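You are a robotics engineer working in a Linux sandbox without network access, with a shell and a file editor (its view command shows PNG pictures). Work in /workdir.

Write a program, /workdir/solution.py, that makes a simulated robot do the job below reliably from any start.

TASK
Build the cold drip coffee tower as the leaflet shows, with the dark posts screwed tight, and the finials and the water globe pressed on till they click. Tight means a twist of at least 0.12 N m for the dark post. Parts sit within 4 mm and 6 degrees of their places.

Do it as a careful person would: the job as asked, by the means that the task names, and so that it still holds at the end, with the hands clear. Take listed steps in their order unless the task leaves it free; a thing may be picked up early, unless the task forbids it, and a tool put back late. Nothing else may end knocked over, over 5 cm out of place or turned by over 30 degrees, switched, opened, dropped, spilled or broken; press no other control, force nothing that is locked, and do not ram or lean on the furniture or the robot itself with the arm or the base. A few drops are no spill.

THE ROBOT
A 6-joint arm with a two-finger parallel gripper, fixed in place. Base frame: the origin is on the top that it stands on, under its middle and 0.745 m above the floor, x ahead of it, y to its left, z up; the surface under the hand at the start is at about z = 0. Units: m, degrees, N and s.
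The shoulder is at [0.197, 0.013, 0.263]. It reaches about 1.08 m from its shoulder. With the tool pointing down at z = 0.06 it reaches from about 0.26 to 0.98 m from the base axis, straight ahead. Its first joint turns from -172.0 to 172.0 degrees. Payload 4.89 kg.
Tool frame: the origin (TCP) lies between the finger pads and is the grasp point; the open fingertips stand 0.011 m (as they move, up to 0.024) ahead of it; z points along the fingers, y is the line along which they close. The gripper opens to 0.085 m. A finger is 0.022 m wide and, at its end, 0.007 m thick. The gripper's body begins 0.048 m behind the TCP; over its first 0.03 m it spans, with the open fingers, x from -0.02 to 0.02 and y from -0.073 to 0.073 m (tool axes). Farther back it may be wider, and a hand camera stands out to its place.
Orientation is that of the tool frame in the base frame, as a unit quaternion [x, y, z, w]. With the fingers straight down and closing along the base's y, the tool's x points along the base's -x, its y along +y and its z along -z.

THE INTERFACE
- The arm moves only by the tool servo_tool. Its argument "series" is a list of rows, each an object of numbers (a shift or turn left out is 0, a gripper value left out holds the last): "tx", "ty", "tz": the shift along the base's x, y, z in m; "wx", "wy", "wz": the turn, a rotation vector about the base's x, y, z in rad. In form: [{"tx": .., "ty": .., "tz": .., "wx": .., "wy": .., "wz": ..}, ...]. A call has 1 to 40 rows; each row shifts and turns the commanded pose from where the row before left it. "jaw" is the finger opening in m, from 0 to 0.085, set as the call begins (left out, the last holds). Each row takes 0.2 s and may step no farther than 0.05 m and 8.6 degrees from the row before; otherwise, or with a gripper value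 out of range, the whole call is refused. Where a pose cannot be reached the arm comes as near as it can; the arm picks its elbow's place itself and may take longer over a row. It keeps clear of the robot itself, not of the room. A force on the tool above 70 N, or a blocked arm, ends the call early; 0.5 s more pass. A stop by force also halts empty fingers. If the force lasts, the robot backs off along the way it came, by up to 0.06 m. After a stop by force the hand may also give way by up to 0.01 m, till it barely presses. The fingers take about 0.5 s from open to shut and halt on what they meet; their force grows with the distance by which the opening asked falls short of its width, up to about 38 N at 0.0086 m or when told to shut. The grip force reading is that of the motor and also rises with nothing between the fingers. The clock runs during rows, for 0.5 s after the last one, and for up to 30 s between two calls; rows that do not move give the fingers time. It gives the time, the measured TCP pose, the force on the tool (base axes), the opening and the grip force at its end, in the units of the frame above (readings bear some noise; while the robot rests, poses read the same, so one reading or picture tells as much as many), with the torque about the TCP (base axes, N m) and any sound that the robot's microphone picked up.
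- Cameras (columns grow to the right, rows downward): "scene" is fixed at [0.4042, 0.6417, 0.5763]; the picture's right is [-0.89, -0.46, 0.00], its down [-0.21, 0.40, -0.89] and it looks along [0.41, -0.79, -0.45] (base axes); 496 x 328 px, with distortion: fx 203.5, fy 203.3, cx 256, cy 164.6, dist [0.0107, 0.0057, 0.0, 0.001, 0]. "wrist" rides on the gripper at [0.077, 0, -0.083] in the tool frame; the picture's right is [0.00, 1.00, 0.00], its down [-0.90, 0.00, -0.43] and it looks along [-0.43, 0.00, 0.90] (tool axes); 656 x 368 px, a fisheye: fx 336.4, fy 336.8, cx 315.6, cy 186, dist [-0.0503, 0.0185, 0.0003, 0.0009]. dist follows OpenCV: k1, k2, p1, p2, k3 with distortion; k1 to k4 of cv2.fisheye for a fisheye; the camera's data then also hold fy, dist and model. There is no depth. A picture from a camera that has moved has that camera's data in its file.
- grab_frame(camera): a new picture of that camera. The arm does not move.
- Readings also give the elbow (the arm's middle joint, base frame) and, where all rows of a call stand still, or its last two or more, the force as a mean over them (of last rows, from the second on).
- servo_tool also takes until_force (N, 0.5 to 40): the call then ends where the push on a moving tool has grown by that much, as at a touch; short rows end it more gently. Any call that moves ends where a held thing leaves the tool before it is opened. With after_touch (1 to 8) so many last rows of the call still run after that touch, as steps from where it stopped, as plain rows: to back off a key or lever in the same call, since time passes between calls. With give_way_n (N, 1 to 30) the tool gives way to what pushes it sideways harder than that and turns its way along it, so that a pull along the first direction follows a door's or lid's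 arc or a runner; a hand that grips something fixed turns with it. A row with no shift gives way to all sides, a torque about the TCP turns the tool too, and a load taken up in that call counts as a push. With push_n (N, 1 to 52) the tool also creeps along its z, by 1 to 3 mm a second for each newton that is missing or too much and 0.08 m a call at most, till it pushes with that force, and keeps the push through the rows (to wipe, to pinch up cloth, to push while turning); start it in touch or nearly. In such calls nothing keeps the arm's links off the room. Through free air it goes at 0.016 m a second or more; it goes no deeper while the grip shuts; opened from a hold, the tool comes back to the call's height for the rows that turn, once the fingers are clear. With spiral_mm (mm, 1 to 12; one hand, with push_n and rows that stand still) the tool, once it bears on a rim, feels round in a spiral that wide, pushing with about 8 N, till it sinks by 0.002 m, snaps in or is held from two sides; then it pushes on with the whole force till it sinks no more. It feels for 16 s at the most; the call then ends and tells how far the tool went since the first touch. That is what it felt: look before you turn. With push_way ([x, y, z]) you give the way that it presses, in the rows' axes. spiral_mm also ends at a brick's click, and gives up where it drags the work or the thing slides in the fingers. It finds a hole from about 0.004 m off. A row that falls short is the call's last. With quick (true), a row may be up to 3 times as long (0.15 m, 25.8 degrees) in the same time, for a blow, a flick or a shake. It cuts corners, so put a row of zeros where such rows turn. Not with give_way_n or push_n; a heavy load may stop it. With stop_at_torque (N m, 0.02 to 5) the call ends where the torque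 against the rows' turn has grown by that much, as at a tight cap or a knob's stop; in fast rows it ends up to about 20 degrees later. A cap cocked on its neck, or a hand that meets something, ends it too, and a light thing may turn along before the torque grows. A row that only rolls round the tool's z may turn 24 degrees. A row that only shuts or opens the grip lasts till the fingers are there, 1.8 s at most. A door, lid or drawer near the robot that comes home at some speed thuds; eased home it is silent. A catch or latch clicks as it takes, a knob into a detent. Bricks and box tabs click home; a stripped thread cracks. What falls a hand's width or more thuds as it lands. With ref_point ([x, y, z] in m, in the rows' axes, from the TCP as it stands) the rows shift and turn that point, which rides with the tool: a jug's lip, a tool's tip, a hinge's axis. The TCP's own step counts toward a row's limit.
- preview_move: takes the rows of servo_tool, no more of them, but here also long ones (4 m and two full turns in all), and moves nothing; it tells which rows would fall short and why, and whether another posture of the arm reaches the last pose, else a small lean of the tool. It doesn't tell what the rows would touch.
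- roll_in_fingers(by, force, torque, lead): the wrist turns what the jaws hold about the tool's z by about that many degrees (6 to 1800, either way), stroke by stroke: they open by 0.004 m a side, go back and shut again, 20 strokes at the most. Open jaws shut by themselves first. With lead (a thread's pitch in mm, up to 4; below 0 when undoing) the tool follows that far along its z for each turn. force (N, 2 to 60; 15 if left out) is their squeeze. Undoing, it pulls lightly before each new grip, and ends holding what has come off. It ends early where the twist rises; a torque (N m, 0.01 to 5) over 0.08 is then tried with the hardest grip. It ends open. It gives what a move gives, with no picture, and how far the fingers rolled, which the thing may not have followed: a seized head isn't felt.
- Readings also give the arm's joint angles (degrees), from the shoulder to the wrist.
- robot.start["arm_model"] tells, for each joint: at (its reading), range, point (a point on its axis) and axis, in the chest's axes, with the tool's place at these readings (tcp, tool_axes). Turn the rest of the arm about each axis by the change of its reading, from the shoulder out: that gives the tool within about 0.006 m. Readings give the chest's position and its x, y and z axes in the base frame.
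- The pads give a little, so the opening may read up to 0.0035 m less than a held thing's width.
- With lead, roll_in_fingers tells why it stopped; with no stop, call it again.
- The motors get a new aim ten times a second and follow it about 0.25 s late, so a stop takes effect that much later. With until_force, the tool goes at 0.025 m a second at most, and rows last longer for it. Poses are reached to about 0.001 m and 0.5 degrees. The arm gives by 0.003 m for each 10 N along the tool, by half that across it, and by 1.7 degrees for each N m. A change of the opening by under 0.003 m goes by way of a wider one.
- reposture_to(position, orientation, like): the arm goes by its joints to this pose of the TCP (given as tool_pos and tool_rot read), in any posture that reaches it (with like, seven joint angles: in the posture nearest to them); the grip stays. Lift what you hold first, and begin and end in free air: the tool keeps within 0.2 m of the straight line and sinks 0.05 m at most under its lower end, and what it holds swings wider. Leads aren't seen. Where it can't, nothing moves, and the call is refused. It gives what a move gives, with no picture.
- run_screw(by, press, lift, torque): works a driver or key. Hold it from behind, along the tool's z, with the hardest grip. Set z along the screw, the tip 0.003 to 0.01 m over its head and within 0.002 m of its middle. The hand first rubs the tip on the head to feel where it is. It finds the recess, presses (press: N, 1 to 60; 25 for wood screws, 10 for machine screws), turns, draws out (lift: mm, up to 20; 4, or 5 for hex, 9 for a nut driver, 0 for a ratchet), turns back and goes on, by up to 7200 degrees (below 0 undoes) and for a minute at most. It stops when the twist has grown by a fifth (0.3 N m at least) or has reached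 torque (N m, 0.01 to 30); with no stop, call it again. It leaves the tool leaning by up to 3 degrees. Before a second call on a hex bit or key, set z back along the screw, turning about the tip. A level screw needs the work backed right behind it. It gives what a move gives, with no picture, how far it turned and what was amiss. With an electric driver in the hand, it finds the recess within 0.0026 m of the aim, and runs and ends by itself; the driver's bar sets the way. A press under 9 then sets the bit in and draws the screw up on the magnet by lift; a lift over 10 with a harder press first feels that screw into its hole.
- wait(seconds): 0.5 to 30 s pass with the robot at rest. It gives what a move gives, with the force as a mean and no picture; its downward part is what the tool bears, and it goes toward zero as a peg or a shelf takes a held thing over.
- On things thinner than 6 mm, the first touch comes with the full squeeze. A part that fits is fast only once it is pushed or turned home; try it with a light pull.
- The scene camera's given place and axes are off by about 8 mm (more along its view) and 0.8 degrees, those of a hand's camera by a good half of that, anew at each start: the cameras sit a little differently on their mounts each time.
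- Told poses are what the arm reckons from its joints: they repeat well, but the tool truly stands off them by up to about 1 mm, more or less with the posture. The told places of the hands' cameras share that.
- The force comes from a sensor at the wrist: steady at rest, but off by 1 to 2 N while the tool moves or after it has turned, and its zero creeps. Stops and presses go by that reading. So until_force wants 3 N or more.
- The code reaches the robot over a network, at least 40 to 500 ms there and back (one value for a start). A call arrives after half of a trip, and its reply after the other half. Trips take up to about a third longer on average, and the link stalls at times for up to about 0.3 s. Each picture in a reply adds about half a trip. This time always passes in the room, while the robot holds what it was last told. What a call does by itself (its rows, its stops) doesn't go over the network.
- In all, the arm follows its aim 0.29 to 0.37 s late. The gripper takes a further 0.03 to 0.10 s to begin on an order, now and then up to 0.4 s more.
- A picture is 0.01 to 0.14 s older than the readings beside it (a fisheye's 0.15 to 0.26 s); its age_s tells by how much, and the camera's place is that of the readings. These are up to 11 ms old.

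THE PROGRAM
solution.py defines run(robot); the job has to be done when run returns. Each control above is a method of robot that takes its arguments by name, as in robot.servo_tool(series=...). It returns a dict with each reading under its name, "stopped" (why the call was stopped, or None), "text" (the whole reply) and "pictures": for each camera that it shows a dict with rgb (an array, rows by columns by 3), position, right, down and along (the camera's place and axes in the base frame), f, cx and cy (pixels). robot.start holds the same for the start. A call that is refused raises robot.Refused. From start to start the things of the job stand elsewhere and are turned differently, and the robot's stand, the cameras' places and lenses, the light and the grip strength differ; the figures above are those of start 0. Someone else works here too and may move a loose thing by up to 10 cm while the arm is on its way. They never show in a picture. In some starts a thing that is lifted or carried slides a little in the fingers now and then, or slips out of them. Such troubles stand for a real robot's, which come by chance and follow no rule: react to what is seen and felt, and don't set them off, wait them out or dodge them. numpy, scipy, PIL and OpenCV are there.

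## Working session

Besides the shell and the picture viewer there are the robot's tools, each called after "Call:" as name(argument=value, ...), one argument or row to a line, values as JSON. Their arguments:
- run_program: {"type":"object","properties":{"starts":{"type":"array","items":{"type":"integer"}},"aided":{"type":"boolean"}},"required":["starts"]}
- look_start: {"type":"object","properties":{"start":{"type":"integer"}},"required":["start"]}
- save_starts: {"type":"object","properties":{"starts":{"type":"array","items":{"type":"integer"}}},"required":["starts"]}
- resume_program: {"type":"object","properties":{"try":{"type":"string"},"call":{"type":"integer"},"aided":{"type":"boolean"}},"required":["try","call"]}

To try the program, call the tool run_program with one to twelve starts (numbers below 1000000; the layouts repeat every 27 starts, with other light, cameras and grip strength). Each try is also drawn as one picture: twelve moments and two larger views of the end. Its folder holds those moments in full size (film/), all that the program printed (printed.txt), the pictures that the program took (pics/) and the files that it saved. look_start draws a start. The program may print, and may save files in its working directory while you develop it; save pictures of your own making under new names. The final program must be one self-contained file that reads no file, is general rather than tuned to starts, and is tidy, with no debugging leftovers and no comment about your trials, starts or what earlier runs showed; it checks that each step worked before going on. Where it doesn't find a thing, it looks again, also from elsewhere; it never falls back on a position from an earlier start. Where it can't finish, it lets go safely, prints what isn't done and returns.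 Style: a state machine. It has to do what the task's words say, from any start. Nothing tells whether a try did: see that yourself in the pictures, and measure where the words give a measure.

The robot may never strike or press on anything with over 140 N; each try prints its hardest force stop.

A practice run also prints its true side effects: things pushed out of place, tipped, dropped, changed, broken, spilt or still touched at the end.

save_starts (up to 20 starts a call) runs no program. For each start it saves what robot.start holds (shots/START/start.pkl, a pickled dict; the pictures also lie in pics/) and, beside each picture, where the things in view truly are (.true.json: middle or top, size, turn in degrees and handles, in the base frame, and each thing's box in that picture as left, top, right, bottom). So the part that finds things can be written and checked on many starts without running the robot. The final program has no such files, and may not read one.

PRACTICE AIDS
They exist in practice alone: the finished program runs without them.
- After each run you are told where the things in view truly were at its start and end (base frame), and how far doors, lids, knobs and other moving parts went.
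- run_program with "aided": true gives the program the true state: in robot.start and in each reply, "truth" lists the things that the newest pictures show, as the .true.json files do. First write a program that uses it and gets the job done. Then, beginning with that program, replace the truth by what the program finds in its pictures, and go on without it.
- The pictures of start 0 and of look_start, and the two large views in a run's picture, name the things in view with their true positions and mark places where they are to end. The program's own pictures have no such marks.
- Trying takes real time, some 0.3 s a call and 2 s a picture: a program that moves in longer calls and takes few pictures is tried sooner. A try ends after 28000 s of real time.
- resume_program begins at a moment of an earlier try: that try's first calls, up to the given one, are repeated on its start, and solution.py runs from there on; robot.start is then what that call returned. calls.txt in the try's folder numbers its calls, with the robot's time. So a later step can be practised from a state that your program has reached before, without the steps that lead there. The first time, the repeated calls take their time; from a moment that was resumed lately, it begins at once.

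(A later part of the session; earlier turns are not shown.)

```bash
cd /workdir; cat src/a_geometry.py src/b_vision.py
```

```text
"""Builds the cold drip coffee tower with a six-joint arm and its wrist camera."""
import itertools
import re
from dataclasses import dataclass
from enum import Enum, auto

import cv2
import numpy as np
from scipy.optimize import least_squares
from scipy.sparse.csgraph import dijkstra
from scipy.spatial.transform import Rotation

MM = 0.001
UP = np.array([0.0, 0.0, 1.0])


# ---------------------------------------------------------------- geometry

def polar(degrees, length=1.0):
    """The level vector (or vectors) of that heading and length."""
    angle = np.radians(degrees)
    return np.stack([length * np.cos(angle), length * np.sin(angle), 0 * angle * length], -1)


def heading(vector):
    return np.degrees(np.arctan2(vector[..., 1], vector[..., 0]))


def wrap(degrees, period=360.0):
    return (degrees + period / 2) % period - period / 2


def unit(vector):
    return vector / (np.linalg.norm(vector, axis=-1, keepdims=True) + 1e-12)


def turn(axes, degrees):
    return Rotation.from_euler(axes, degrees, degrees=True).as_matrix()


class Pose:
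    """A place p and a rotation matrix R."""

    def __init__(self, p=(0, 0, 0), R=np.eye(3)):
        self.p = np.array(p, float)
        self.R = R

    def __matmul__(self, other):
        return Pose(self(other.p), self.R @ other.R)

    def __call__(self, points):
        return np.asarray(points) @ self.R.T + self.p

    def local(self, points):
        return (np.asarray(points) - self.p) @ self.R

    def inverse(self):
        return Pose(-self.p @ self.R, self.R.T)

    def shifted(self, shift):
        return Pose(self.p + shift, self.R)

    def twisted(self, twist, pivot):
        """Shifted by twist[:3] and turned by twist[3:] about the pivot."""
        R = Rotation.from_rotvec(twist[3:]).as_matrix()
        return Pose(pivot + R @ (self.p - pivot) + twist[:3], R @ self.R)

    def twist_to(self, goal):
        return np.r_[goal.p - self.p, Rotation.from_matrix(goal.R @ self.R.T).as_rotvec()]

    @property
    def yaw(self):
        return wrap(heading(self.R[:, 1]) - 90)

    @property
    def lean(self):
        return np.degrees(np.arccos(np.clip(self.R[2, 2], -1, 1)))


def standing(place, yaw=0.0):
    return Pose(place, turn('z', yaw))


def leaning(place, yaw, lean):
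    """A pose whose z leans from the vertical toward that heading, and whose y stays level."""
    return Pose(place, turn('ZY', [yaw, lean]))


def ray_hits(points, eye, cylinders):
    """Which points are hidden from the eye by upright cylinders (x, y, radius, bottom, top)."""
    x, y, radius, bottom, top = (column[:, None] for column in np.asarray(cylinders).T)
    way = eye - points + 1e-9
    dx, dy = points[:, 0] - x, points[:, 1] - y
    square = way[:, 0] ** 2 + way[:, 1] ** 2
    middle = -(dx * way[:, 0] + dy * way[:, 1]) / square
    spread = middle ** 2 - (dx ** 2 + dy ** 2 - radius ** 2) / square
    half = np.sqrt(np.maximum(spread, 0))
    low, high = (bottom - points[:, 2]) / way[:, 2], (top - points[:, 2]) / way[:, 2]
    enter = np.maximum(np.maximum(middle - half, np.minimum(low, high)), 0)
    leave = np.minimum(np.minimum(middle + half, np.maximum(low, high)), 1)
    return (leave > enter).any(0)


# ---------------------------------------------------------------- shapes
# An edge sample is a row of: point, tangent, the normals of the two faces that meet there, and
# whether the edge shows even where it is not on the outline. Sizes are given in mm.

def edge_rows(points, tangents, normal_a, normal_b, shows):
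    columns = np.broadcast_arrays(points * MM, tangents, normal_a, normal_b)
    rows = np.concatenate(columns, -1).reshape(-1, 12)
    return np.c_[rows, np.full(len(rows), shows)]


def round_of(radius):
    """Outward and tangent directions at even steps round a circle."""
    angles = np.linspace(0, 360, int(np.clip(4 * radius, 20, 180)), endpoint=False)
    return polar(angles), polar(angles + 90)


def rim(radius, height, at=(0, 0, 0), facing=UP):
    """A circle that shows on a surface: a crease, a lip or a change of colour."""
    out, along = round_of(radius)
    return edge_rows(radius * out + height * UP + at, along, facing, facing, True)


def turned(profile, at=(0, 0, 0)):
    """Edge samples of a solid of revolution; the profile holds (radius, height), from below."""
    corners = np.array([(0, profile[0][1]), *profile, (0, profile[-1][1])], float)
    steps = np.diff(corners, axis=0)
    normals = unit(steps[:, ::-1] * [1, -1])
    rows = []
    for (radius, height), before, after in zip(corners[1:-1], normals, normals[1:]):
        if before[0] * after[1] - before[1] * after[0] > 0:
            out, along = round_of(radius)
            rows.append(edge_rows(radius * out + height * UP + at, along,
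                                  before[0] * out + before[1] * UP,
                                  after[0] * out + after[1] * UP, False))
    angles = np.arange(0.0, 360, 5)
    for start, step, normal in zip(corners, steps, normals):
        count = int(abs(step[1]) / 1.5)
        for radius, height in start + np.outer((np.arange(count) + 0.5) / max(count, 1), step):
            rows.append(edge_rows(polar(angles, radius) + height * UP + at,
                                  unit(polar(angles, step[0]) + step[1] * UP),
                                  polar(angles - 2.5, normal[0]) + normal[1] * UP,
                                  polar(angles + 2.5, normal[0]) + normal[1] * UP, False))
    return np.vstack(rows)


def slab(outline, thickness):
    """Edge samples of a flat plate; the outline runs anticlockwise in short steps."""
    along = unit(np.roll(outline, -1, 0) - np.roll(outline, 1, 0))
    out = np.cross(along, UP)
    return np.vstack([edge_rows(outline + thickness * UP, along, UP, out, False),
                      edge_rows(outline, along, out, -UP, False)])


class Shape:
    """Edges to see a thing by, a hull of cylinders to keep clear of, and its profile."""

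    def __init__(self, hull, profile=None, edges=(), clear=False, symmetry=0):
        self.hull = np.array(hull, float) * MM
        self.edges = np.vstack([*edges, *([turned(profile)] if profile else [])])
        self.clear = clear
        self.symmetry = symmetry
        self.height = self.hull[:, 4].max()
        self.radius = (np.hypot(*self.hull[:, :2].T) + self.hull[:, 2]).max()
        self.core = [np.array([0, 0, min(r0, r1) - 0.5, z0 + 0.2, z1 - 0.2]) * MM
                     for (r0, z0), (r1, z1) in zip(profile or [], (profile or [])[1:])
                     if z1 - z0 > 0.5 and min(r0, r1) > 1]

    def contour(self, eye):
        """The points and tangents of the edges that show from the eye (all in own axes)."""
        sight = eye - self.edges[:, :3]
        a = np.einsum('ij,ij->i', sight, self.edges[:, 6:9]) > 0
        b = np.einsum('ij,ij->i', sight, self.edges[:, 9:12]) > 0
        marked = self.edges[:, 12] > 0
        seen = self.edges[(a != b) | marked & (a | self.clear)]
        if self.core:
            seen = seen[~ray_hits(seen[:, :3], eye, self.core) | (seen[:, 12] > 0) & self.clear]
        return seen[:, :3], seen[:, 3:6]


def stack(*layers):
    """A hull of coaxial cylinders from (radius, top) pairs."""
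    bottoms = [0] + [top for _, top in layers]
    return [(0, 0, radius, bottom, top) for (radius, top), bottom in zip(layers, bottoms)]


POST_CIRCLE = 64
THREAD_DEPTH = 4 * MM
CORNERS = (0.0, 120.0, 240.0)
PEGS = list(itertools.product((-60, 0, 60), (-30, 30)))


def three_armed_plate(hole):
    hub, half = 33.5, 12.8
    side = np.c_[np.arange(np.sqrt(hub ** 2 - half ** 2), POST_CIRCLE, 1.5)] * [1, 0, 0]
    root = np.degrees(np.arcsin(half / hub))
    arm = np.vstack([side - [0, half, 0],
                     polar(np.linspace(-90, 90, 27), half) + [POST_CIRCLE, 0, 0],
                     side[::-1] + [0, half, 0],
                     polar(np.linspace(root, 120 - root, 30)[1:-1], hub)])
    outline = np.vstack([arm @ turn('z', corner).T for corner in CORNERS])
    holes = [rim(4.6, 10, polar(corner, POST_CIRCLE)) for corner in CORNERS]
    hull = [(*polar(corner, reach)[:2], half + 1, 0, 10)
            for corner in CORNERS for reach in (38, 51, POST_CIRCLE)]
    return Shape(hull + stack((hub, 10)), edges=[slab(outline, 10), rim(hole, 10), *holes],
                 symmetry=120)


def traced(corners):
    """Points all round a polygon."""
    return np.vstack([np.linspace(a, b, 50, endpoint=False) for a, b in zip(corners, np.roll(corners, -1, 0))])


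def post_rack(length=166, width=105):
    outline = traced(np.array([(-1, -1, 0), (1, -1, 0), (1, 1, 0), (-1, 1, 0)]) * [length / 2, width / 2, 0])
    hull = [(x, 0, 53, 0, 20) for x in (-30, 0, 30)]
    hull += [(x, y, radius, 0, top) for x, y in PEGS for radius, top in ((26, 20), (4, 36))]
    return Shape(hull, edges=[slab(outline, 20)], symmetry=180)


def leaflet_board():
    """The outline of the leaflet's face, which leans back by 30 degrees."""
    corners = np.array([(-2.7, -210, 4.6), (-2.7, 210, 4.6), (-153, 210, 265.5), (-153, -210, 265.5)])
    outline = traced(corners)
    along, facing = unit(np.roll(outline, -1, 0) - outline), turn('y', 60) @ UP
    return Shape(stack((260, 266)), edges=[edge_rows(outline, along, facing, facing, True)])


def base_studs():
    spots = [polar(corner, POST_CIRCLE) for corner in CORNERS]
    return Shape([(x, y, 3, 24, 35) for x, y, _ in spots],
                 edges=[turned([(2.6, 24), (2.6, 33), (2, 35)], spot) for spot in spots], symmetry=120)


SHAPES = {
    'base': Shape(stack((88, 24), (41, 27)), [(85.5, 0), (88, 6.5), (88, 20), (84, 24)],
                  [rim(38.2, 26.8), rim(41.2, 28.8)]),
    'studs': base_studs(),
    'rack': post_rack(),
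    'board': leaflet_board(),
    'pedestal': Shape(stack((90, 330)), [(90, 0), (90, 330)]),
    'block': Shape(stack((26, 34)), [(26, 0), (26, 33.5)], [rim(8.2, 33.5)]),
    'dark post': Shape(stack((11.5, 92), (4, 118)),
                       [(11.2, 0), (11.1, 18), (10.2, 24), (11, 48), (10.1, 76), (11.1, 82), (11.1, 92),
                        (4, 92), (4, 117), (3.3, 118)]),
    'pale post': Shape(stack((9.5, 104), (4, 124)),
                       [(9.1, 0), (9.1, 20), (8.4, 26), (9.1, 52), (8.3, 88), (9.2, 94), (9.2, 104),
                        (4, 104), (4, 123), (3.3, 124)]),
    'carafe': Shape(stack((37, 52), (24, 82)),
                    [(34.8, 0), (36.8, 4), (36.8, 39), (21, 60), (22.7, 60), (22.7, 74.5), (22.5, 82)],
                    [rim(22.7, 74.5), rim(22.5, 82)], clear=True),
    'ring plate': three_armed_plate(18.7),
    'glass': Shape(stack((26, 70)), [(18, 0), (18, 8), (26.2, 8), (26, 70)], [rim(26, 70)], clear=True),
    'filter': Shape(stack((22, 5), (5, 49)),
                    [(22, 4), (22, 4.8), (2.5, 4.8), (2.5, 35.2), (4.8, 35.2), (4.8, 46.5), (2.5, 49)]),
    'dish': Shape(stack((27, 17)), edges=[rim(27.2, 16.8), rim(20.8, 16.8)]),
    'valve plate': three_armed_plate(8),
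    'finial': Shape(stack((9, 25)), [(8.8, 0), (8.8, 12.8), (7.4, 18), (4.5, 22), (1, 25)]),
    'valve': Shape(stack((7.5, 29), (14, 39), (8, 52)),
                   [(1.5, 0), (4.5, 9), (4.7, 12), (7.1, 16), (7.1, 30), (13.7, 30), (13.7, 39), (7.5, 39),
                    (8.5, 44), (6.5, 52)]),
    'globe': Shape(stack((20, 13), (42, 62), (26, 79)),
                   [(20, 0), (20, 13.2), (35, 22), (41.3, 37), (40, 48.2), (26, 62.5), (26.4, 79)],
                   [rim(26.4, 79)], clear=True),
    'lid': Shape(stack((28, 14), (9, 31)),
                 [(21, 0), (21, 6.7), (28, 6.7), (28, 9), (4.7, 14), (4.7, 20.5), (8.7, 20.5), (8.7, 27),
                  (6.2, 31)]),
}


@dataclass(eq=False)
class Thing:
    kind: str
    pose: Pose
    score: float = 1.0

    @property
    def shape(self):
        return SHAPES[self.kind]

    @property
    def middle(self):
        return self.pose(UP * self.shape.height / 2)

    @property
    def top(self):
        return self.pose(UP * self.shape.height)

    @property
    def extent(self):
        return np.hypot(self.shape.radius, self.shape.height / 2)

    @property
    def lying(self):
        return self.pose.lean > 1

    def at(self, pose):
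        return Thing(self.kind, pose)

    def distance(self, points):
        """The signed distance of points from the hull."""
        local = self.pose.local(points)[..., None, :]
        x, y, radius, bottom, top = self.shape.hull.T
        across = np.hypot(local[..., 0] - x, local[..., 1] - y) - radius
        along = np.maximum(bottom - local[..., 2], local[..., 2] - top)
        outside = np.hypot(np.maximum(across, 0), np.maximum(along, 0))
        return (outside + np.minimum(np.maximum(across, along), 0)).min(-1)


def box_distance(points, low, high):
    """The signed distance of points from the box between two corners."""
    beyond = np.maximum(low - points, points - high)
    return np.linalg.norm(np.maximum(beyond, 0), axis=-1) + np.minimum(beyond.max(-1), 0)


class Leaflet:
    """The leaflet on its prop, and the room's pillar, which stands somewhere behind it.

    Its pose is the middle of its front foot, with x to the front.
    """
    kind, extent = 'leaflet', 0.7
    HALF_WIDTH, HEIGHT, SETBACK = 0.21, 0.2655, 0.153

    def __init__(self, pose):
        self.pose = pose
        self.middle = pose((-0.2, 0, 0.4))

    def distance(self, points):
        local = self.pose.local(points)
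        x, y, z = np.moveaxis(local, -1, 0)
        slope = np.arctan2(self.HEIGHT, self.SETBACK)
        faces = (np.abs(x + self.SETBACK) - self.SETBACK) * np.sin(slope) + z * np.cos(slope)
        tent = np.max([faces, np.abs(y) - self.HALF_WIDTH, z - self.HEIGHT], axis=0) - 0.002
        return np.minimum(tent, box_distance(local, (-0.33, -0.13, 0), (-0.22, 0.13, 1.2)))


class Mounting:
    """The robot's own mounting plate, and the mast on it, from which the arm keeps well away."""
    middle, extent = np.array([0, -0.05, 0.4]), 0.6

    def distance(self, points):
        return np.minimum(box_distance(points, (-0.11, -0.21, 0), (0.157, 0.137, 0.1)),
                          box_distance(points, (-0.15, -0.23, 0), (-0.03, -0.11, 1.2)))


# ---------------------------------------------------------------- vision

CAMERA_MOUNT = Pose((0.077, 0, -0.0828),
                    np.array([(0, 1, 0), (-0.9026, 0, -0.4305), (-0.4305, 0, 0.9026)]).T)
SEE_THROUGH = ('leaflet', 'rack', 'clutter')


def sample(image, pixels):
    """The image's values at these pixels, interpolated; zero outside it."""
    flat = np.asarray(pixels, np.float32).reshape(-1, 2)
    padded = np.resize(flat, (-(-max(len(flat), 1) // 512), 512, 2))
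    values = cv2.remap(image, padded, None, cv2.INTER_LINEAR).reshape(-1, *image.shape[2:])
    return values[:len(flat)].reshape(np.shape(pixels)[:-1] + image.shape[2:])


def fingertip_advance(width):
    """How far the fingertips stand ahead of the TCP at that opening."""
    return 0.011 + 0.057 * (np.sqrt(1 - ((width / 2 - 0.0055) / 0.057) ** 2) - np.cos(np.radians(40)))


def edge_tensor(colour):
    """The colour gradient's structure tensor (xx, xy, yy), with hue weighing more than shade."""
    grey = colour.mean(2, keepdims=True)
    image = cv2.GaussianBlur(grey + 2 * (colour - grey), (0, 0), 0.7)
    dx = cv2.Scharr(image, -1, 1, 0) / 32
    dy = cv2.Scharr(image, -1, 0, 1) / 32
    return np.dstack([(dx * dx).mean(2), (dx * dy).mean(2), (dy * dy).mean(2)])


def edge_field(tensor, faint=0.025):
    """Edge strength from 0 to 1, as a vector of twice the edge normal's angle."""
    xx, xy, yy = np.moveaxis(tensor, 2, 0)
    return np.dstack([xx - yy, 2 * xy]) / (xx + yy + faint ** 2)[..., None]


class View:
    """A wrist picture with its camera, the tool's pose and the opening when it was taken."""

    def __init__(self, picture, width, correction=Pose()):
        left, _, right = np.linalg.svd(np.array([picture[k] for k in ('right', 'down', 'along')]).T)
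        self.told = Pose(picture['position'], left @ right)
        self.tool = self.told @ CAMERA_MOUNT.inverse()
        self.focal = np.array([picture['f'], picture['fy']])
        self.centre = np.array([picture['cx'], picture['cy']])
        self.lens = np.r_[picture['dist'][::-1], 1]
        self.width = width
        self.rgb = picture['rgb']
        self.correct(correction)
        self.colour = self.rgb.astype(np.float32) / self.table_colour()
        self.tensor = edge_tensor(self.colour)
        self.edges = edge_field(self.tensor)
        self.soft_edges = cv2.GaussianBlur(self.edges, (0, 0), 2)

    def correct(self, correction):
        """Applies the measured error of the camera's mount, and masks the fingers anew."""
        self.camera = self.told @ correction
        self.free = np.zeros(self.rgb.shape[:2], np.float32)
        self.free[3:-3, 3:-3] = 1
        tip, pad = fingertip_advance(self.width), self.width / 2
        blocks = [(0.012, -0.0005, 0.009, 0.001, -0.04), (0.012, 0.002, 0.017, -0.018, -0.04),
                  (0.021, -0.002, 0.032, -0.035, -0.06)]
        for side, (half, inner, outer, front, back) in itertools.product((-1, 1), blocks):
            box = itertools.product((-half, half), (side * (pad + inner), side * (pad + outer)),
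                                    (tip + front, tip + back))
            self.mask(self.tool(list(box)))

    def mask(self, points):
        """Leaves out the part of the picture that these points span."""
        cv2.fillConvexPoly(self.free, cv2.convexHull(self.project(points).round().astype(np.int32)), 0)

    def table_colour(self):
        """The commonest near-grey colour of the picture."""
        pixels = self.rgb[::4, ::4][self.free[::4, ::4] > 0].astype(np.float32) + 1
        logs = np.log(pixels)
        greyish = (np.ptp(logs, axis=1) < 0.35) & (pixels[:, 1] > 70) & (pixels[:, 1] < 200)
        return np.median(pixels[greyish] if greyish.any() else pixels, axis=0)

    def project(self, points, camera=None):
        local = (camera or self.camera).local(points)
        off_axis = np.hypot(local[..., 0], local[..., 1]) + 1e-12
        angle = np.minimum(np.arctan2(off_axis, local[..., 2]), 1.6)
        scale = angle * np.polyval(self.lens, angle ** 2) / off_axis
        return local[..., :2] * scale[..., None] * self.focal + self.centre

    def sight(self, pixels):
        """The directions of these pixels' rays, in the camera's axes."""
        flat = (pixels - self.centre) / self.focal
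        angle = bent = np.linalg.norm(flat, axis=-1, keepdims=True)
        for _ in range(6):
            angle = bent / np.polyval(self.lens, angle ** 2)
        return np.concatenate([unit(flat) * np.sin(angle), np.cos(angle)], -1)

    def outline(self, thing, others=()):
        """The edge points of a thing that this view should show, with their normals in it."""
        eye = self.camera.p
        points, tangents = thing.shape.contour(thing.pose.local(eye))
        points, tangents = thing.pose(points), tangents @ thing.pose.R.T
        pixels = self.project(points)
        along = self.project(points + MM * tangents) - pixels
        shown = sample(self.free, pixels) > 0.99
        sight = unit(thing.middle - eye)
        for other in others:
            aside = np.linalg.norm(np.cross(other.middle - eye, sight))
            if other is not thing and shown.any() and aside < other.extent + thing.extent:
                hull = other.shape.hull + np.array([0, 0, 1.5, 1, 0]) * MM
                shown[shown] = ~ray_hits(other.pose.local(points[shown]), other.pose.local(eye), hull)
        return points[shown], unit(along[shown])[:, ::-1] * [1, -1]

    def agreement(self, pixels, normals, edges=None):
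        """From -1 to 1: how well an edge with that normal shows at each pixel."""
        doubled = np.stack([normals[:, 0] ** 2 - normals[:, 1] ** 2, 2 * normals[:, 0] * normals[:, 1]], -1)
        return (sample(self.edges if edges is None else edges, pixels) * doubled).sum(-1)

    def match(self, thing, edges=None):
        """How well a thing's outline lies on the picture's edges."""
        points, normals = self.outline(thing)
        return self.agreement(self.project(points), normals, edges).sum() / max(len(points), 12)

    def nearest_edges(self, pixels, normals, reach):
        """The distance along each normal to the likeliest edge, and that edge's weight."""
        steps = np.arange(-reach - 1, reach + 1.01, 0.5)
        tensors = sample(self.tensor, pixels[:, None] + steps[:, None] * normals[:, None])
        nx, ny = normals.T[:, :, None]
        slope = np.sqrt(np.maximum(tensors[..., 0] * nx * nx + 2 * tensors[..., 1] * nx * ny
                                   + tensors[..., 2] * ny * ny, 0))
        before, here, after = slope[:, :-4], slope[:, 2:-2], slope[:, 4:]
        peaks = (here >= slope[:, 1:-3]) & (here > slope[:, 3:-1]) & (2 * here > before + after)
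        best = np.argmax(peaks * here * np.exp(-(steps[2:-2] / reach) ** 2), axis=1)
        before, here, after, found = (a[np.arange(len(best)), best] for a in (before, here, after, peaks))
        fine = np.clip(0.5 * (after - before) / np.maximum(2 * here - before - after, 1e-6), -0.5, 0.5)
        offsets = steps[2:-2][best] + fine
        weights = self.agreement(pixels + offsets[:, None] * normals, normals)
        return offsets, found * np.maximum(weights, 0) ** 2


def freedoms(axes=np.eye(3), **spreads):
    """The ways a pose may be off, as twists of one spread: x, y, z in mm, rx, ry, rz in degrees."""
    twists = np.zeros((len(spreads), 6))
    for twist, (name, spread) in zip(twists, spreads.items()):
        axis = axes[:, 'xyz'.index(name[-1])]
        twist[:] = np.r_[0 * axis, np.radians(spread) * axis] if name[0] == 'r' else np.r_[spread * MM * axis, 0 * axis]
    return twists


@dataclass
class Fit:
    motion: Pose
    score: float
    points: int


def fit(things, views, twists, others=(), pivot=None):
    """The motion, of up to some 2.5 spreads along the twists, that lays things on the views' edges."""
    pivot = things[0].middle if pivot is None else pivot
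    others = [other for other in others if other not in things and other.kind not in SEE_THROUGH]

    def linearise(amounts):
        motion = Pose().twisted(amounts @ twists, pivot)
        moved = [thing.at(motion @ thing.pose) for thing in things]
        for view in views:
            outlines = [view.outline(thing, [*others, *moved]) for thing in moved]
            points, normals = (np.vstack(part) for part in zip(*outlines))
            pixels = view.project(points)
            moves = twists[:, None, :3] + np.cross(twists[:, None, 3:], points - motion(pivot))
            yield view, pixels, normals, (view.project(points + 0.01 * moves) - pixels) / 0.01

    amounts = np.zeros(len(twists))
    seen = [entry for entry in linearise(amounts) if len(entry[1])]
    if sum(len(entry[1]) for entry in seen) < 12:
        return Fit(Pose(), 0.0, 0)

    swing = np.max([np.linalg.norm(slopes, axis=2).mean(1) for *_, slopes in seen], axis=0)
    counts = np.ceil(2.5 * swing / 1.5)
    while np.prod(2 * counts + 1) > 6000:
        counts[np.argmax(counts)] -= 1
    trials = np.stack(np.meshgrid(*[np.linspace(-2.5, 2.5, 2 * int(n) + 1) for n in counts]), -1)
    trials = trials.reshape(-1, len(twists))
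    blur = float(np.clip(np.max(2.5 * swing / counts) / 2, 0.7, 3))
    total, used = 0, 0
    for view, pixels, normals, slopes in seen:
        some = slice(None, None, 1 + len(pixels) // 100)
        moved = pixels[some] + np.tensordot(trials, slopes[:, some], 1)
        total = total + view.agreement(moved, normals[some], cv2.GaussianBlur(view.edges, (0, 0), blur)).sum(1)
        used += moved.shape[1]
    amounts = trials[np.argmax(total / used - 0.008 * (trials ** 2).sum(1))]

    for reach in (2 * blur + 1.5, 3.0, 2.5, 2.0, 2.0, 1.5):
        normal, pull = np.eye(len(twists)), -amounts
        for view, pixels, normals, slopes in linearise(amounts):
            if len(pixels):
                offsets, weights = view.nearest_edges(pixels, normals, reach)
                rows = (slopes * normals).sum(2)
                weighted = rows * weights / (1 + (2.5 * offsets / reach) ** 2) / 3
                normal, pull = normal + weighted @ rows.T, pull + weighted @ offsets
        amounts = amounts + np.linalg.solve(normal, pull)
    marks = np.concatenate([view.agreement(pixels, normals) for view, pixels, normals, _ in linearise(amounts)])
    return Fit(Pose().twisted(amounts @ twists, pivot), float(marks.sum() / max(len(marks), 12)), len(marks))


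def nearest_views(views, place, count=5):
    return sorted(views, key=lambda view: np.linalg.norm(view.camera.p - place))[:count]


def locate(thing, views, others, spread):
    """The fit of a thing on the table that may be off by a few times the spread (mm)."""
    turning = {'rz': min(spread + 1, 4)} if thing.shape.symmetry else {}
    if thing.lying:
        turning = {'rz': np.degrees(0.8 * spread * MM / thing.extent)}
    return fit([thing], nearest_views(views, thing.middle), freedoms(x=spread, y=spread, **turning), others)


def follow_load(load, view, doubtful):
    """The load as it sits in the fingers now: it may have slid down there, or even turned."""
    held = load.at(view.tool @ load.pose)
    lowered = max((held.at(held.pose.shifted(-drop * MM * UP)) for drop in range(-4, 18)), key=view.match)
    best = fit([lowered], [view], freedoms(z=0.5))
    pose, to_beat = best.motion @ lowered.pose, best.score + (0.03 if doubtful else 0.08) + 4 / max(best.points, 1)
    if np.linalg.norm(pose.p - held.pose.p) < 1.5 * MM:
        pose = held.pose
    axes = turn('z', view.tool.yaw)
    ways = [freedoms(axes, x=1.5, z=2.5, ry=5), freedoms(axes, x=0.7, y=1, z=1.5, rz=6)]
    for start, twists in itertools.product((lowered, held), ways if load.shape.symmetry else ways[:1]):
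        askew = fit([start], [view], twists, pivot=view.tool((0, 0, fingertip_advance(view.width) - 0.005)))
        if askew.score > to_beat:
            pose, to_beat = askew.motion @ start.pose, askew.score
    return load.at(view.tool.inverse() @ pose)


def measure_mount(views, thing):
    """The error of the camera's mount, from spots that several views share.

    These tell little of the camera's height, so that is set by a thing that stands on the table.
    """
    sift = cv2.SIFT_create(contrastThreshold=0.02, enable_precise_upscale=True)
    features = []
    for view in views:
        spots, marks = sift.detectAndCompute(cv2.cvtColor(view.rgb, cv2.COLOR_RGB2GRAY),
                                             cv2.erode(view.free, np.ones((9, 9))).astype(np.uint8))
        if len(spots) > 1:
            features.append((view.told, view.sight(np.array([spot.pt for spot in spots])), marks))
    pairs = []
    for (told_a, rays_a, marks_a), (told_b, rays_b, marks_b) in itertools.combinations(features, 2):
        matches = np.array([(best.queryIdx, best.trainIdx) for best, second
                            in cv2.BFMatcher().knnMatch(marks_a, marks_b, k=2)
                            if best.distance < 0.7 * second.distance]).reshape(-1, 2).astype(int)
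        pairs.append((told_a, rays_a[matches[:, 0]], told_b, rays_b[matches[:, 1]]))

    def correction(error, depth):
        """Shifts the camera along the tool's axes (mm) and turns it (mrad)."""
        return Pose(np.r_[error[:2], depth] * MM @ CAMERA_MOUNT.R,
                    Rotation.from_rotvec(error[2:] * MM).as_matrix())

    def misses(error, depth):
        result, mount = [error / 30], correction(error, depth)
        for told_a, rays_a, told_b, rays_b in pairs:
            a, b = told_a @ mount, told_b @ mount
            u, v, between = rays_a @ a.R.T, rays_b @ b.R.T, unit(b.p - a.p)
            plane_u, plane_v = np.cross(between, u), np.cross(between, v)
            result.append((plane_u * v).sum(1) / np.sqrt((plane_u ** 2 + plane_v ** 2).sum(1))
                          * views[0].focal[0])
        return np.concatenate(result)

    error, depth = np.zeros(5), 0.0
    for scale, spread in ((2.0, 5), (0.5, 2), (0.3, 1), (0.3, 1)):
        error = least_squares(misses, error, loss='cauchy', f_scale=scale, args=(depth,)).x
        for view in views:
            view.correct(correction(error, depth))
        pose = fit([thing], views, freedoms(x=spread, y=spread, z=spread, rz=2)).motion @ thing.pose
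        depth += pose.p[2] / MM
        thing = thing.at(pose.shifted(-pose.p[2] * UP))
    return correction(error, depth)
```

```bash
cd /workdir; cat src/c_finding.py src/e_arm.py
```

```text
# ---------------------------------------------------------------- finding things

# Mean and spread of log(red / green), log(green / blue) and log(green), against the table.
COLOURS = {
    'table': ((0.0, 0.0, -0.1), (0.04, 0.05, 0.35)),
    'brown': ((0.29, 0.2, -0.5), (0.08, 0.11, 0.4)),
    'orange': ((0.39, 0.42, 0.0), (0.06, 0.1, 0.25)),
    'brass': ((0.22, 0.63, -0.2), (0.09, 0.18, 0.55)),
    'pale': ((0.14, 0.32, 0.15), (0.06, 0.1, 0.3)),
    'cream': ((0.07, 0.25, 0.38), (0.07, 0.08, 0.25)),
    'white': ((-0.04, -0.04, 0.5), (0.06, 0.07, 0.22)),
    'clear': ((-0.09, -0.03, 0.2), (0.05, 0.06, 0.2)),
    'paper': ((0.0, 0.03, 0.35), (0.05, 0.06, 0.2)),
}

# The colour of each kind of thing, and the height (mm) at which it is looked for.
LOOKS = {
    'base': ('brown', 22), 'rack': ('pale', 18), 'block': ('cream', 30),
    'ring plate': ('brown', 8), 'valve plate': ('orange', 8), 'lid': ('brown', 8),
    'dark post': ('brown', 60), 'pale post': ('pale', 70),
    'carafe': ('clear', 25), 'glass': ('clear', 35), 'globe': ('clear', 37),
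    'filter': ('white', 4), 'dish': ('white', 15), 'finial': ('brass', 10), 'valve': ('brass', 34),
}

# The same for a patch by which a round part is found however it lies.
MARKS = {**{kind: LOOKS[kind] for kind in ('lid', 'carafe', 'glass', 'globe', 'filter', 'finial', 'valve')},
         'dark post': ('brass', 105), 'pale post': ('brass', 114)}


def support(points, things):
    """The distance of points from the table or the nearest of these things."""
    return np.min([points[..., 2], *(thing.distance(points) for thing in things)], axis=0)


def settle(guess, views, others):
    """Fits a round part in all ways; it is taken to stand or lie level where that fits about as well."""
    thing, swing = guess, np.degrees(1.5 * MM / guess.extent)
    for scale in (1.3, 0.7):
        found = fit([thing], views, scale * freedoms(thing.pose.R, x=1.2, y=1.2, z=2, rx=swing, ry=swing), others)
        thing = thing.at(found.motion @ thing.pose)
    yaw, lean = heading(thing.pose.R[:, 2]), thing.pose.lean
    level = leaning((0, 0, 0), yaw, 90 * round(lean / 90))
    level = thing.at(level.shifted(thing.middle - thing.at(level).middle))
    level.pose = level.pose.shifted(-support(level.pose(level.shape.edges[:, :3]), others).min() * UP)
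    flat = locate(level, views, others, 1.5)
    if flat.score > found.score - 0.03:
        return Thing(thing.kind, flat.motion @ level.pose, flat.score)
    return Thing(thing.kind, leaning(thing.pose.p, yaw, lean), found.score - 0.03)


class Chart:
    """Views laid over each other on level planes, to find things by colour and outline."""
    STEP = 0.002
    CORNER = np.array([0.16, -0.7, 0.0])
    SIZE = (500, 590)

    def __init__(self, views):
        self.views = views
        self.places = self.CORNER + np.dstack([*np.indices(self.SIZE), np.zeros(self.SIZE)]) * self.STEP
        self.hues = []
        for view in views:
            logs = np.log(cv2.GaussianBlur(view.colour, (0, 0), 0.8) + 0.02)
            self.hues.append(np.dstack([-np.diff(logs, axis=2), logs[..., 1]]))
        self.pixels = {}

    def likeness(self, colour):
        """For each view, how like the colour each pixel looks."""
        mean, spread = np.float32(COLOURS[colour])
        return [np.exp(-(((hue - mean) / spread) ** 2).sum(2) / 3) * view.free
                for hue, view in zip(self.hues, self.views)]

    def layers(self, colour, height):
        """For each view: how like the colour the plane at that height looks, and where it shows."""
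        if height not in self.pixels:
            self.pixels[height] = [view.project(self.places + height * UP).astype(np.float32)
                                   for view in self.views]
        return [np.array([cv2.remap(image, pixels, None, cv2.INTER_LINEAR)
                          for image, pixels in zip(images, self.pixels[height])])
                for images in (self.likeness(colour), [view.free for view in self.views])]

    def plane(self, colour, height):
        likeness, shown = self.layers(colour, height)
        return likeness.sum(0) / np.maximum(shown.sum(0), 2)

    def distances(self, thing, height):
        return thing.distance(self.places[::2, ::2] + height * UP).repeat(2, 0).repeat(2, 1)

    def offsets(self, reach):
        count = int(reach / self.STEP)
        return np.dstack([*np.mgrid[-count:count + 1, -count:count + 1], np.zeros((2 * count + 1,) * 2)]) * self.STEP

    def peaks(self, plane, patterns, count, apart):
        """The best places for any of the (inside, around) patterns: (match, place, pattern)."""
        matches = np.array([cv2.filter2D(plane, -1, np.float32(inside / inside.sum() - around / around.sum()))
                            for inside, around in patterns])
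        best = matches.max(0)
        for _ in range(count):
            cell = np.unravel_index(best.argmax(), best.shape)
            yield float(best[cell]), self.places[cell], matches[:, cell[0], cell[1]].argmax()
            cv2.circle(best, (int(cell[1]), int(cell[0])), int(apart / self.STEP), -1, -1)

    def leaflet(self):
        yaws = np.arange(20.0, 71, 2)
        patterns = []
        for yaw in yaws:
            x, y, _ = np.moveaxis(self.offsets(0.25) @ turn('z', yaw), 2, 0)
            inside = (x < 0) & (x > -0.016) & (np.abs(y) < Leaflet.HALF_WIDTH)
            in_front = (x > 0) & (x < 0.016) & (np.abs(y) < Leaflet.HALF_WIDTH)
            beside = (x < 0) & (x > -0.03) & (np.abs(np.abs(y) - Leaflet.HALF_WIDTH - 0.018) < 0.012)
            patterns.append((inside, in_front | beside))
        plane = self.plane('paper', 0.002) - 0.5 * self.plane('table', 0.002)
        match, place, pattern = next(self.peaks(plane, patterns, 1, 0))
        board = Thing('board', standing(place, yaws[pattern]))
        for spread in (6, 2):
            board.pose = fit([board], self.views, freedoms(x=spread, y=spread, rz=spread / 6)).motion @ board.pose
        return Leaflet(board.pose) if match > 0.15 else None

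    def upright(self, kind, count, known):
        """Where things of a kind may stand, each with a score."""
        shape, (colour, height) = SHAPES[kind], LOOKS[kind]
        poses = [standing((0, 0, 0), yaw) for yaw in np.arange(0, shape.symmetry or 1, 10)]
        offsets = self.offsets(shape.radius + 0.014)
        gaps = [Thing(kind, pose).distance(offsets + height * MM * UP) for pose in poses]
        patterns = [(gap < 0, (gap > 0.003) & (gap < 0.012)) for gap in gaps]
        plane = self.plane(colour, height * MM)
        for thing in known:
            plane[self.distances(thing, height * MM) < 0.002] = 0
        peaks = self.peaks(plane, patterns, count + (4 if shape.clear else 2), np.clip(1.3 * shape.radius, 0.02, 0.045))
        guesses = [(match, poses[pattern].shifted(place)) for match, place, pattern in peaks]
        for rack in [thing for thing in known if thing.kind == 'rack' and 'post' in kind]:
            pegs = rack.pose([(x * MM, y * MM, 0.02) for x, y in PEGS])
            guesses += [(0.7 * self.at(plane, peg), standing(peg)) for peg in pegs]
        spreads = (10, 3) if shape.clear or kind == 'rack' else (3,)
        for match, pose in guesses:
            if match > 0.05:
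                thing = Thing(kind, pose)
                for spread in spreads:
                    found = locate(thing, self.views, known, spread)
                    thing = Thing(kind, found.motion @ thing.pose, found.score + min(match, 0.5))
                yield thing

    def agreed(self, images, points):
        """The mean of the views' images at these points, without the view that speaks most for each."""
        pixels = [view.project(points) for view in self.views]
        values = np.array([sample(image, at) for image, at in zip(images, pixels)])
        shown = sum(sample(view.free, at) for view, at in zip(self.views, pixels))
        return (values.sum(0) - values.max(0)) / np.maximum(shown - 1, 1.5)

    def patches(self, colour, radius, count, known, site):
        """Points in space where the views agree on a patch of that colour and size, and how well."""
        images, points = [], []
        for view, image in zip(self.views, self.likeness(colour)):
            size = view.focal[0] * radius / view.camera.p[2]
            image = cv2.GaussianBlur(image, (0, 0), 0.6 * size) - 0.7 * cv2.GaussianBlur(image, (0, 0), 2 * size)
            tops = np.argwhere((image > 0.08) & (image == cv2.dilate(image, np.ones((5, 5)))))
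            rays = view.sight(tops[:, ::-1]) @ view.camera.R.T
            rays = rays[rays[:, 2] < -0.4]
            points += [view.camera.p + rays * (height - view.camera.p[2]) / rays[:, 2:]
                       for height in np.arange(0.004, 0.17, 0.002)]
            images.append(image)
        points = np.vstack(points)
        points = points[(support(points, known) > 0.006) & (points[:, 0] > 0.22)]
        matches = self.agreed(images, points)
        ranks = matches * np.exp(-np.linalg.norm(points - site, axis=1) / 0.4)
        for _ in range(count):
            if ranks.max(initial=0) > 0.04:
                best = ranks.argmax()
                ranks[np.linalg.norm(points - points[best], axis=1) < radius + 0.008] = 0
                yield matches[best], points[best]

    def tumbled(self, kind, count, known, site):
        """Where round parts of a kind may have come to rest, in any attitude, each with a score."""
        shape, (colour, height) = SHAPES[kind], MARKS[kind]
        step = np.clip(np.degrees(5 / max(height, shape.height / MM - height)), 3, 18)
        axes = np.array([turn('ZY', [yaw, lean]) for lean in np.linspace(0, 180, 2 * round(90 / step) + 1)
                         for yaw in np.linspace(0, 360, 1 + int(360 * np.sin(np.radians(lean)) / step), endpoint=False)])
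        skin = np.einsum('nij,kj->nki', axes, shape.edges[::1 + len(shape.edges) // 150, :3])
        body = axes[:, None, :, 2] * np.linspace(0.15, 0.7, 5)[:, None] * shape.height
        radius = max(r for *_, r, bottom, top in shape.hull if bottom <= height * MM <= top)
        for match, point in self.patches(colour, radius, count + 4, known, site):
            feet, views = point - axes[:, :, 2] * height * MM, nearest_views(self.views, point, 4)
            near = [thing for thing in known if thing.kind != 'clutter' and thing.distance(point) < shape.height]
            gaps = support(feet[:, None] + skin, near).min(1)
            feet -= gaps[:, None] * UP
            tints = self.agreed(self.likeness(LOOKS[kind][0]), feet[:, None] + body).mean(1)
            likely = [index for index in np.argsort(-tints) if abs(gaps[index]) < 0.008][:400]
            guesses = [Thing(kind, Pose(feet[index], axes[index])) for index in likely]
            guesses.sort(key=lambda guess: -sum(view.match(guess, view.soft_edges) for view in views))
            for _ in range(4):
                if guesses:
                    best = guesses[0]
                    guesses = [guess for guess in guesses if guess.pose.R[:, 2] @ best.pose.R[:, 2] < 0.9]
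                    thing = settle(best, views, near)
                    yield Thing(kind, thing.pose, thing.score + min(match + 0.15, 0.47))

    def choose(self, wanted, known, site=None, clutter=None):
        """The likeliest things for a list of kinds, no two in one place; after a mishap also tumbled ones."""
        wanted, offers, found = list(wanted), [], []
        for kind in sorted(set(wanted)):
            offers += self.upright(kind, wanted.count(kind), known)
            if site is not None and kind in MARKS:
                offers += self.tumbled(kind, wanted.count(kind), known + [clutter], site)
        for thing in sorted(offers, key=lambda thing: -thing.score):
            apart = all(min(other.distance(thing.middle), thing.distance(other.middle)) > 0.003
                        for other in found)
            taken = any(other.distance(thing.middle) < 0.002 or np.linalg.norm(other.top - thing.middle) < 0.016
                        for other in known if other.kind in LOOKS and other.kind != 'rack')
            if thing.kind in wanted and thing.score > 0.75 and apart and not taken:
                wanted.remove(thing.kind)
                found.append(thing)
        return found

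    @classmethod
    def at(cls, image, points):
        """The values of a chart's image under these points."""
        cells = np.round((points - cls.CORNER)[..., :2] / cls.STEP).astype(int)
        return image[np.clip(cells[..., 0], 0, cls.SIZE[0] - 1), np.clip(cells[..., 1], 0, cls.SIZE[1] - 1)]

    def ground(self, known):
        """How far each place lies inside the table's usable part, and the unknown things on it."""
        likeness, shown = self.layers('table', 0.0)
        usable = cv2.medianBlur(likeness.max(0), 5) > 0.5
        apart = np.min([self.distances(thing, 0.005) - 0.075 * (thing.kind == 'rack') for thing in known], axis=0)
        odd = cv2.morphologyEx(np.uint8(~usable), cv2.MORPH_OPEN, np.ones((6, 6)))
        _, labels, stats, _ = cv2.connectedComponentsWithStats(odd)
        areas, taken = stats[:, 4] * self.STEP ** 2, np.zeros(self.SIZE, bool)
        for label in np.flatnonzero((areas > 0.0005) & (areas < 0.1)):
            cells = (labels == label) & (shown.sum(0) > 0.99)
            if cells.any() and (areas[label] > 0.024 or apart[cells].min() > 0.005):
                taken |= cells & (apart > 0.02)
        for thing in known:
            usable |= self.distances(thing, 0.005) < 0.012
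        inside, outside = (cv2.distanceTransform(np.uint8(cells), cv2.DIST_L2, 5) * self.STEP
                           for cells in (usable, ~taken))
        return inside, Clutter(np.clip(outside - 0.012, 0, 1))


class Clutter:
    """Whatever else stands on the table, as a chart of the distance from it and a supposed height."""
    kind, middle, extent = 'clutter', np.zeros(3), 2.0

    def __init__(self, gaps):
        self.gaps, self.height = gaps, 0.1

    def distance(self, points):
        across, above = Chart.at(self.gaps, points), points[..., 2] - self.height
        return np.where(across > 0, np.hypot(across, np.maximum(above, 0)), above)


# ---------------------------------------------------------------- moving the arm

class Setback(Exception):
    """Something went wrong that calls for a fresh look; it may name a part, and a pose to keep away from."""

    def __init__(self, message, thing=None, snag=None):
        super().__init__(message)
        self.thing, self.snag = thing, snag


class Arm:
    """The robot's controls, with its last readings and the pose that it is commanded to."""

    def __init__(self, robot):
        self.robot = robot
        self.mount = Pose()
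        self.sounds = []
        self.note(robot.start)
        self.aim = self.pose

    def note(self, reply):
        """Takes in a reply's readings; returns why the call stopped early, if it did."""
        self.pose = Pose(reply['tool_pos'], Rotation.from_quat(reply['tool_rot']).as_matrix())
        self.width = reply['width']
        self.sounds += re.findall(r'\w+', str(reply.get('heard') or ''))
        return reply['stopped']

    def rest(self):
        self.note(self.robot.wait(seconds=0.5))

    def move(self, goal, step, **options):
        """Goes straight to the goal in rows of at most that step; returns why it stopped early, if it did."""
        count = len(between(self.aim, goal, step, 7))
        row = dict(zip(('tx', 'ty', 'tz', 'wx', 'wy', 'wz'), map(float, self.aim.twist_to(goal) / count)))
        for sent in range(0, count, 39):
            rows = [row] * min(39, count - sent) + [{'tx': 0.0}] * (count - sent <= 39)
            stopped = self.note(self.robot.servo_tool(series=rows, **options))
            if stopped:
                self.rest()
                self.aim = self.pose
                return stopped
        miss = goal.twist_to(self.pose)
        self.aim = goal.twisted(0.3 * miss, goal.p)
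        if np.linalg.norm(miss[:3]) > 0.006 and not options:
            self.aim = self.pose
            return 'it fell short'
        return None

    def go(self, goal, step=0.04):
        """A move through free air; if something is in its way, the tool backs off as it came."""
        start, stopped, snag = self.aim, self.move(goal, step), None
        if stopped and 'left the tool' not in stopped:
            snag = self.pose
            self.move(between(snag, start, 0.05, 15)[0], 0.02)
        if stopped:
            raise Setback(f'a move was stopped: {stopped}', snag=snag)

    def settle(self, goal):
        """A move through free air, corrected till the tool is right over the goal."""
        for _ in range(3):
            self.go(goal, 0.015)
            if np.linalg.norm((self.pose.p - goal.p)[:2]) < 0.5 * MM:
                return
            self.aim = self.pose

    def feel(self, goal, force, step=0.002):
        """Moves till the goal or a touch of that force; returns how far above the goal it ended."""
        self.move(goal, step, until_force=force)
        return self.pose.p[2] - goal.p[2]

    def wipe(self, stroke, force):
        """Moves level by the stroke, bearing down with that force."""
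        self.move(self.aim.shifted(stroke), 0.002, push_n=force, push_way=[0, 0, -1])
        self.aim = self.pose

    def set_jaw(self, opening):
        self.note(self.robot.servo_tool(series=[{'tx': 0.0}] * 3, jaw=float(min(opening, 0.085))))

    def screw(self, degrees, torque):
        """Rolls the held thing; returns whether the torque was reached, and how far the fingers rolled."""
        reply = self.robot.roll_in_fingers(by=degrees, force=30, torque=torque, lead=float(np.sign(degrees)))
        stopped = self.note(reply)
        self.aim = self.pose
        return 'torque asked' in str(stopped), abs(reply.get('fingers rolled', 0))

    def look(self):
        self.rest()
        return View(self.robot.grab_frame(camera='wrist')['pictures']['wrist'], self.width, self.mount)
```

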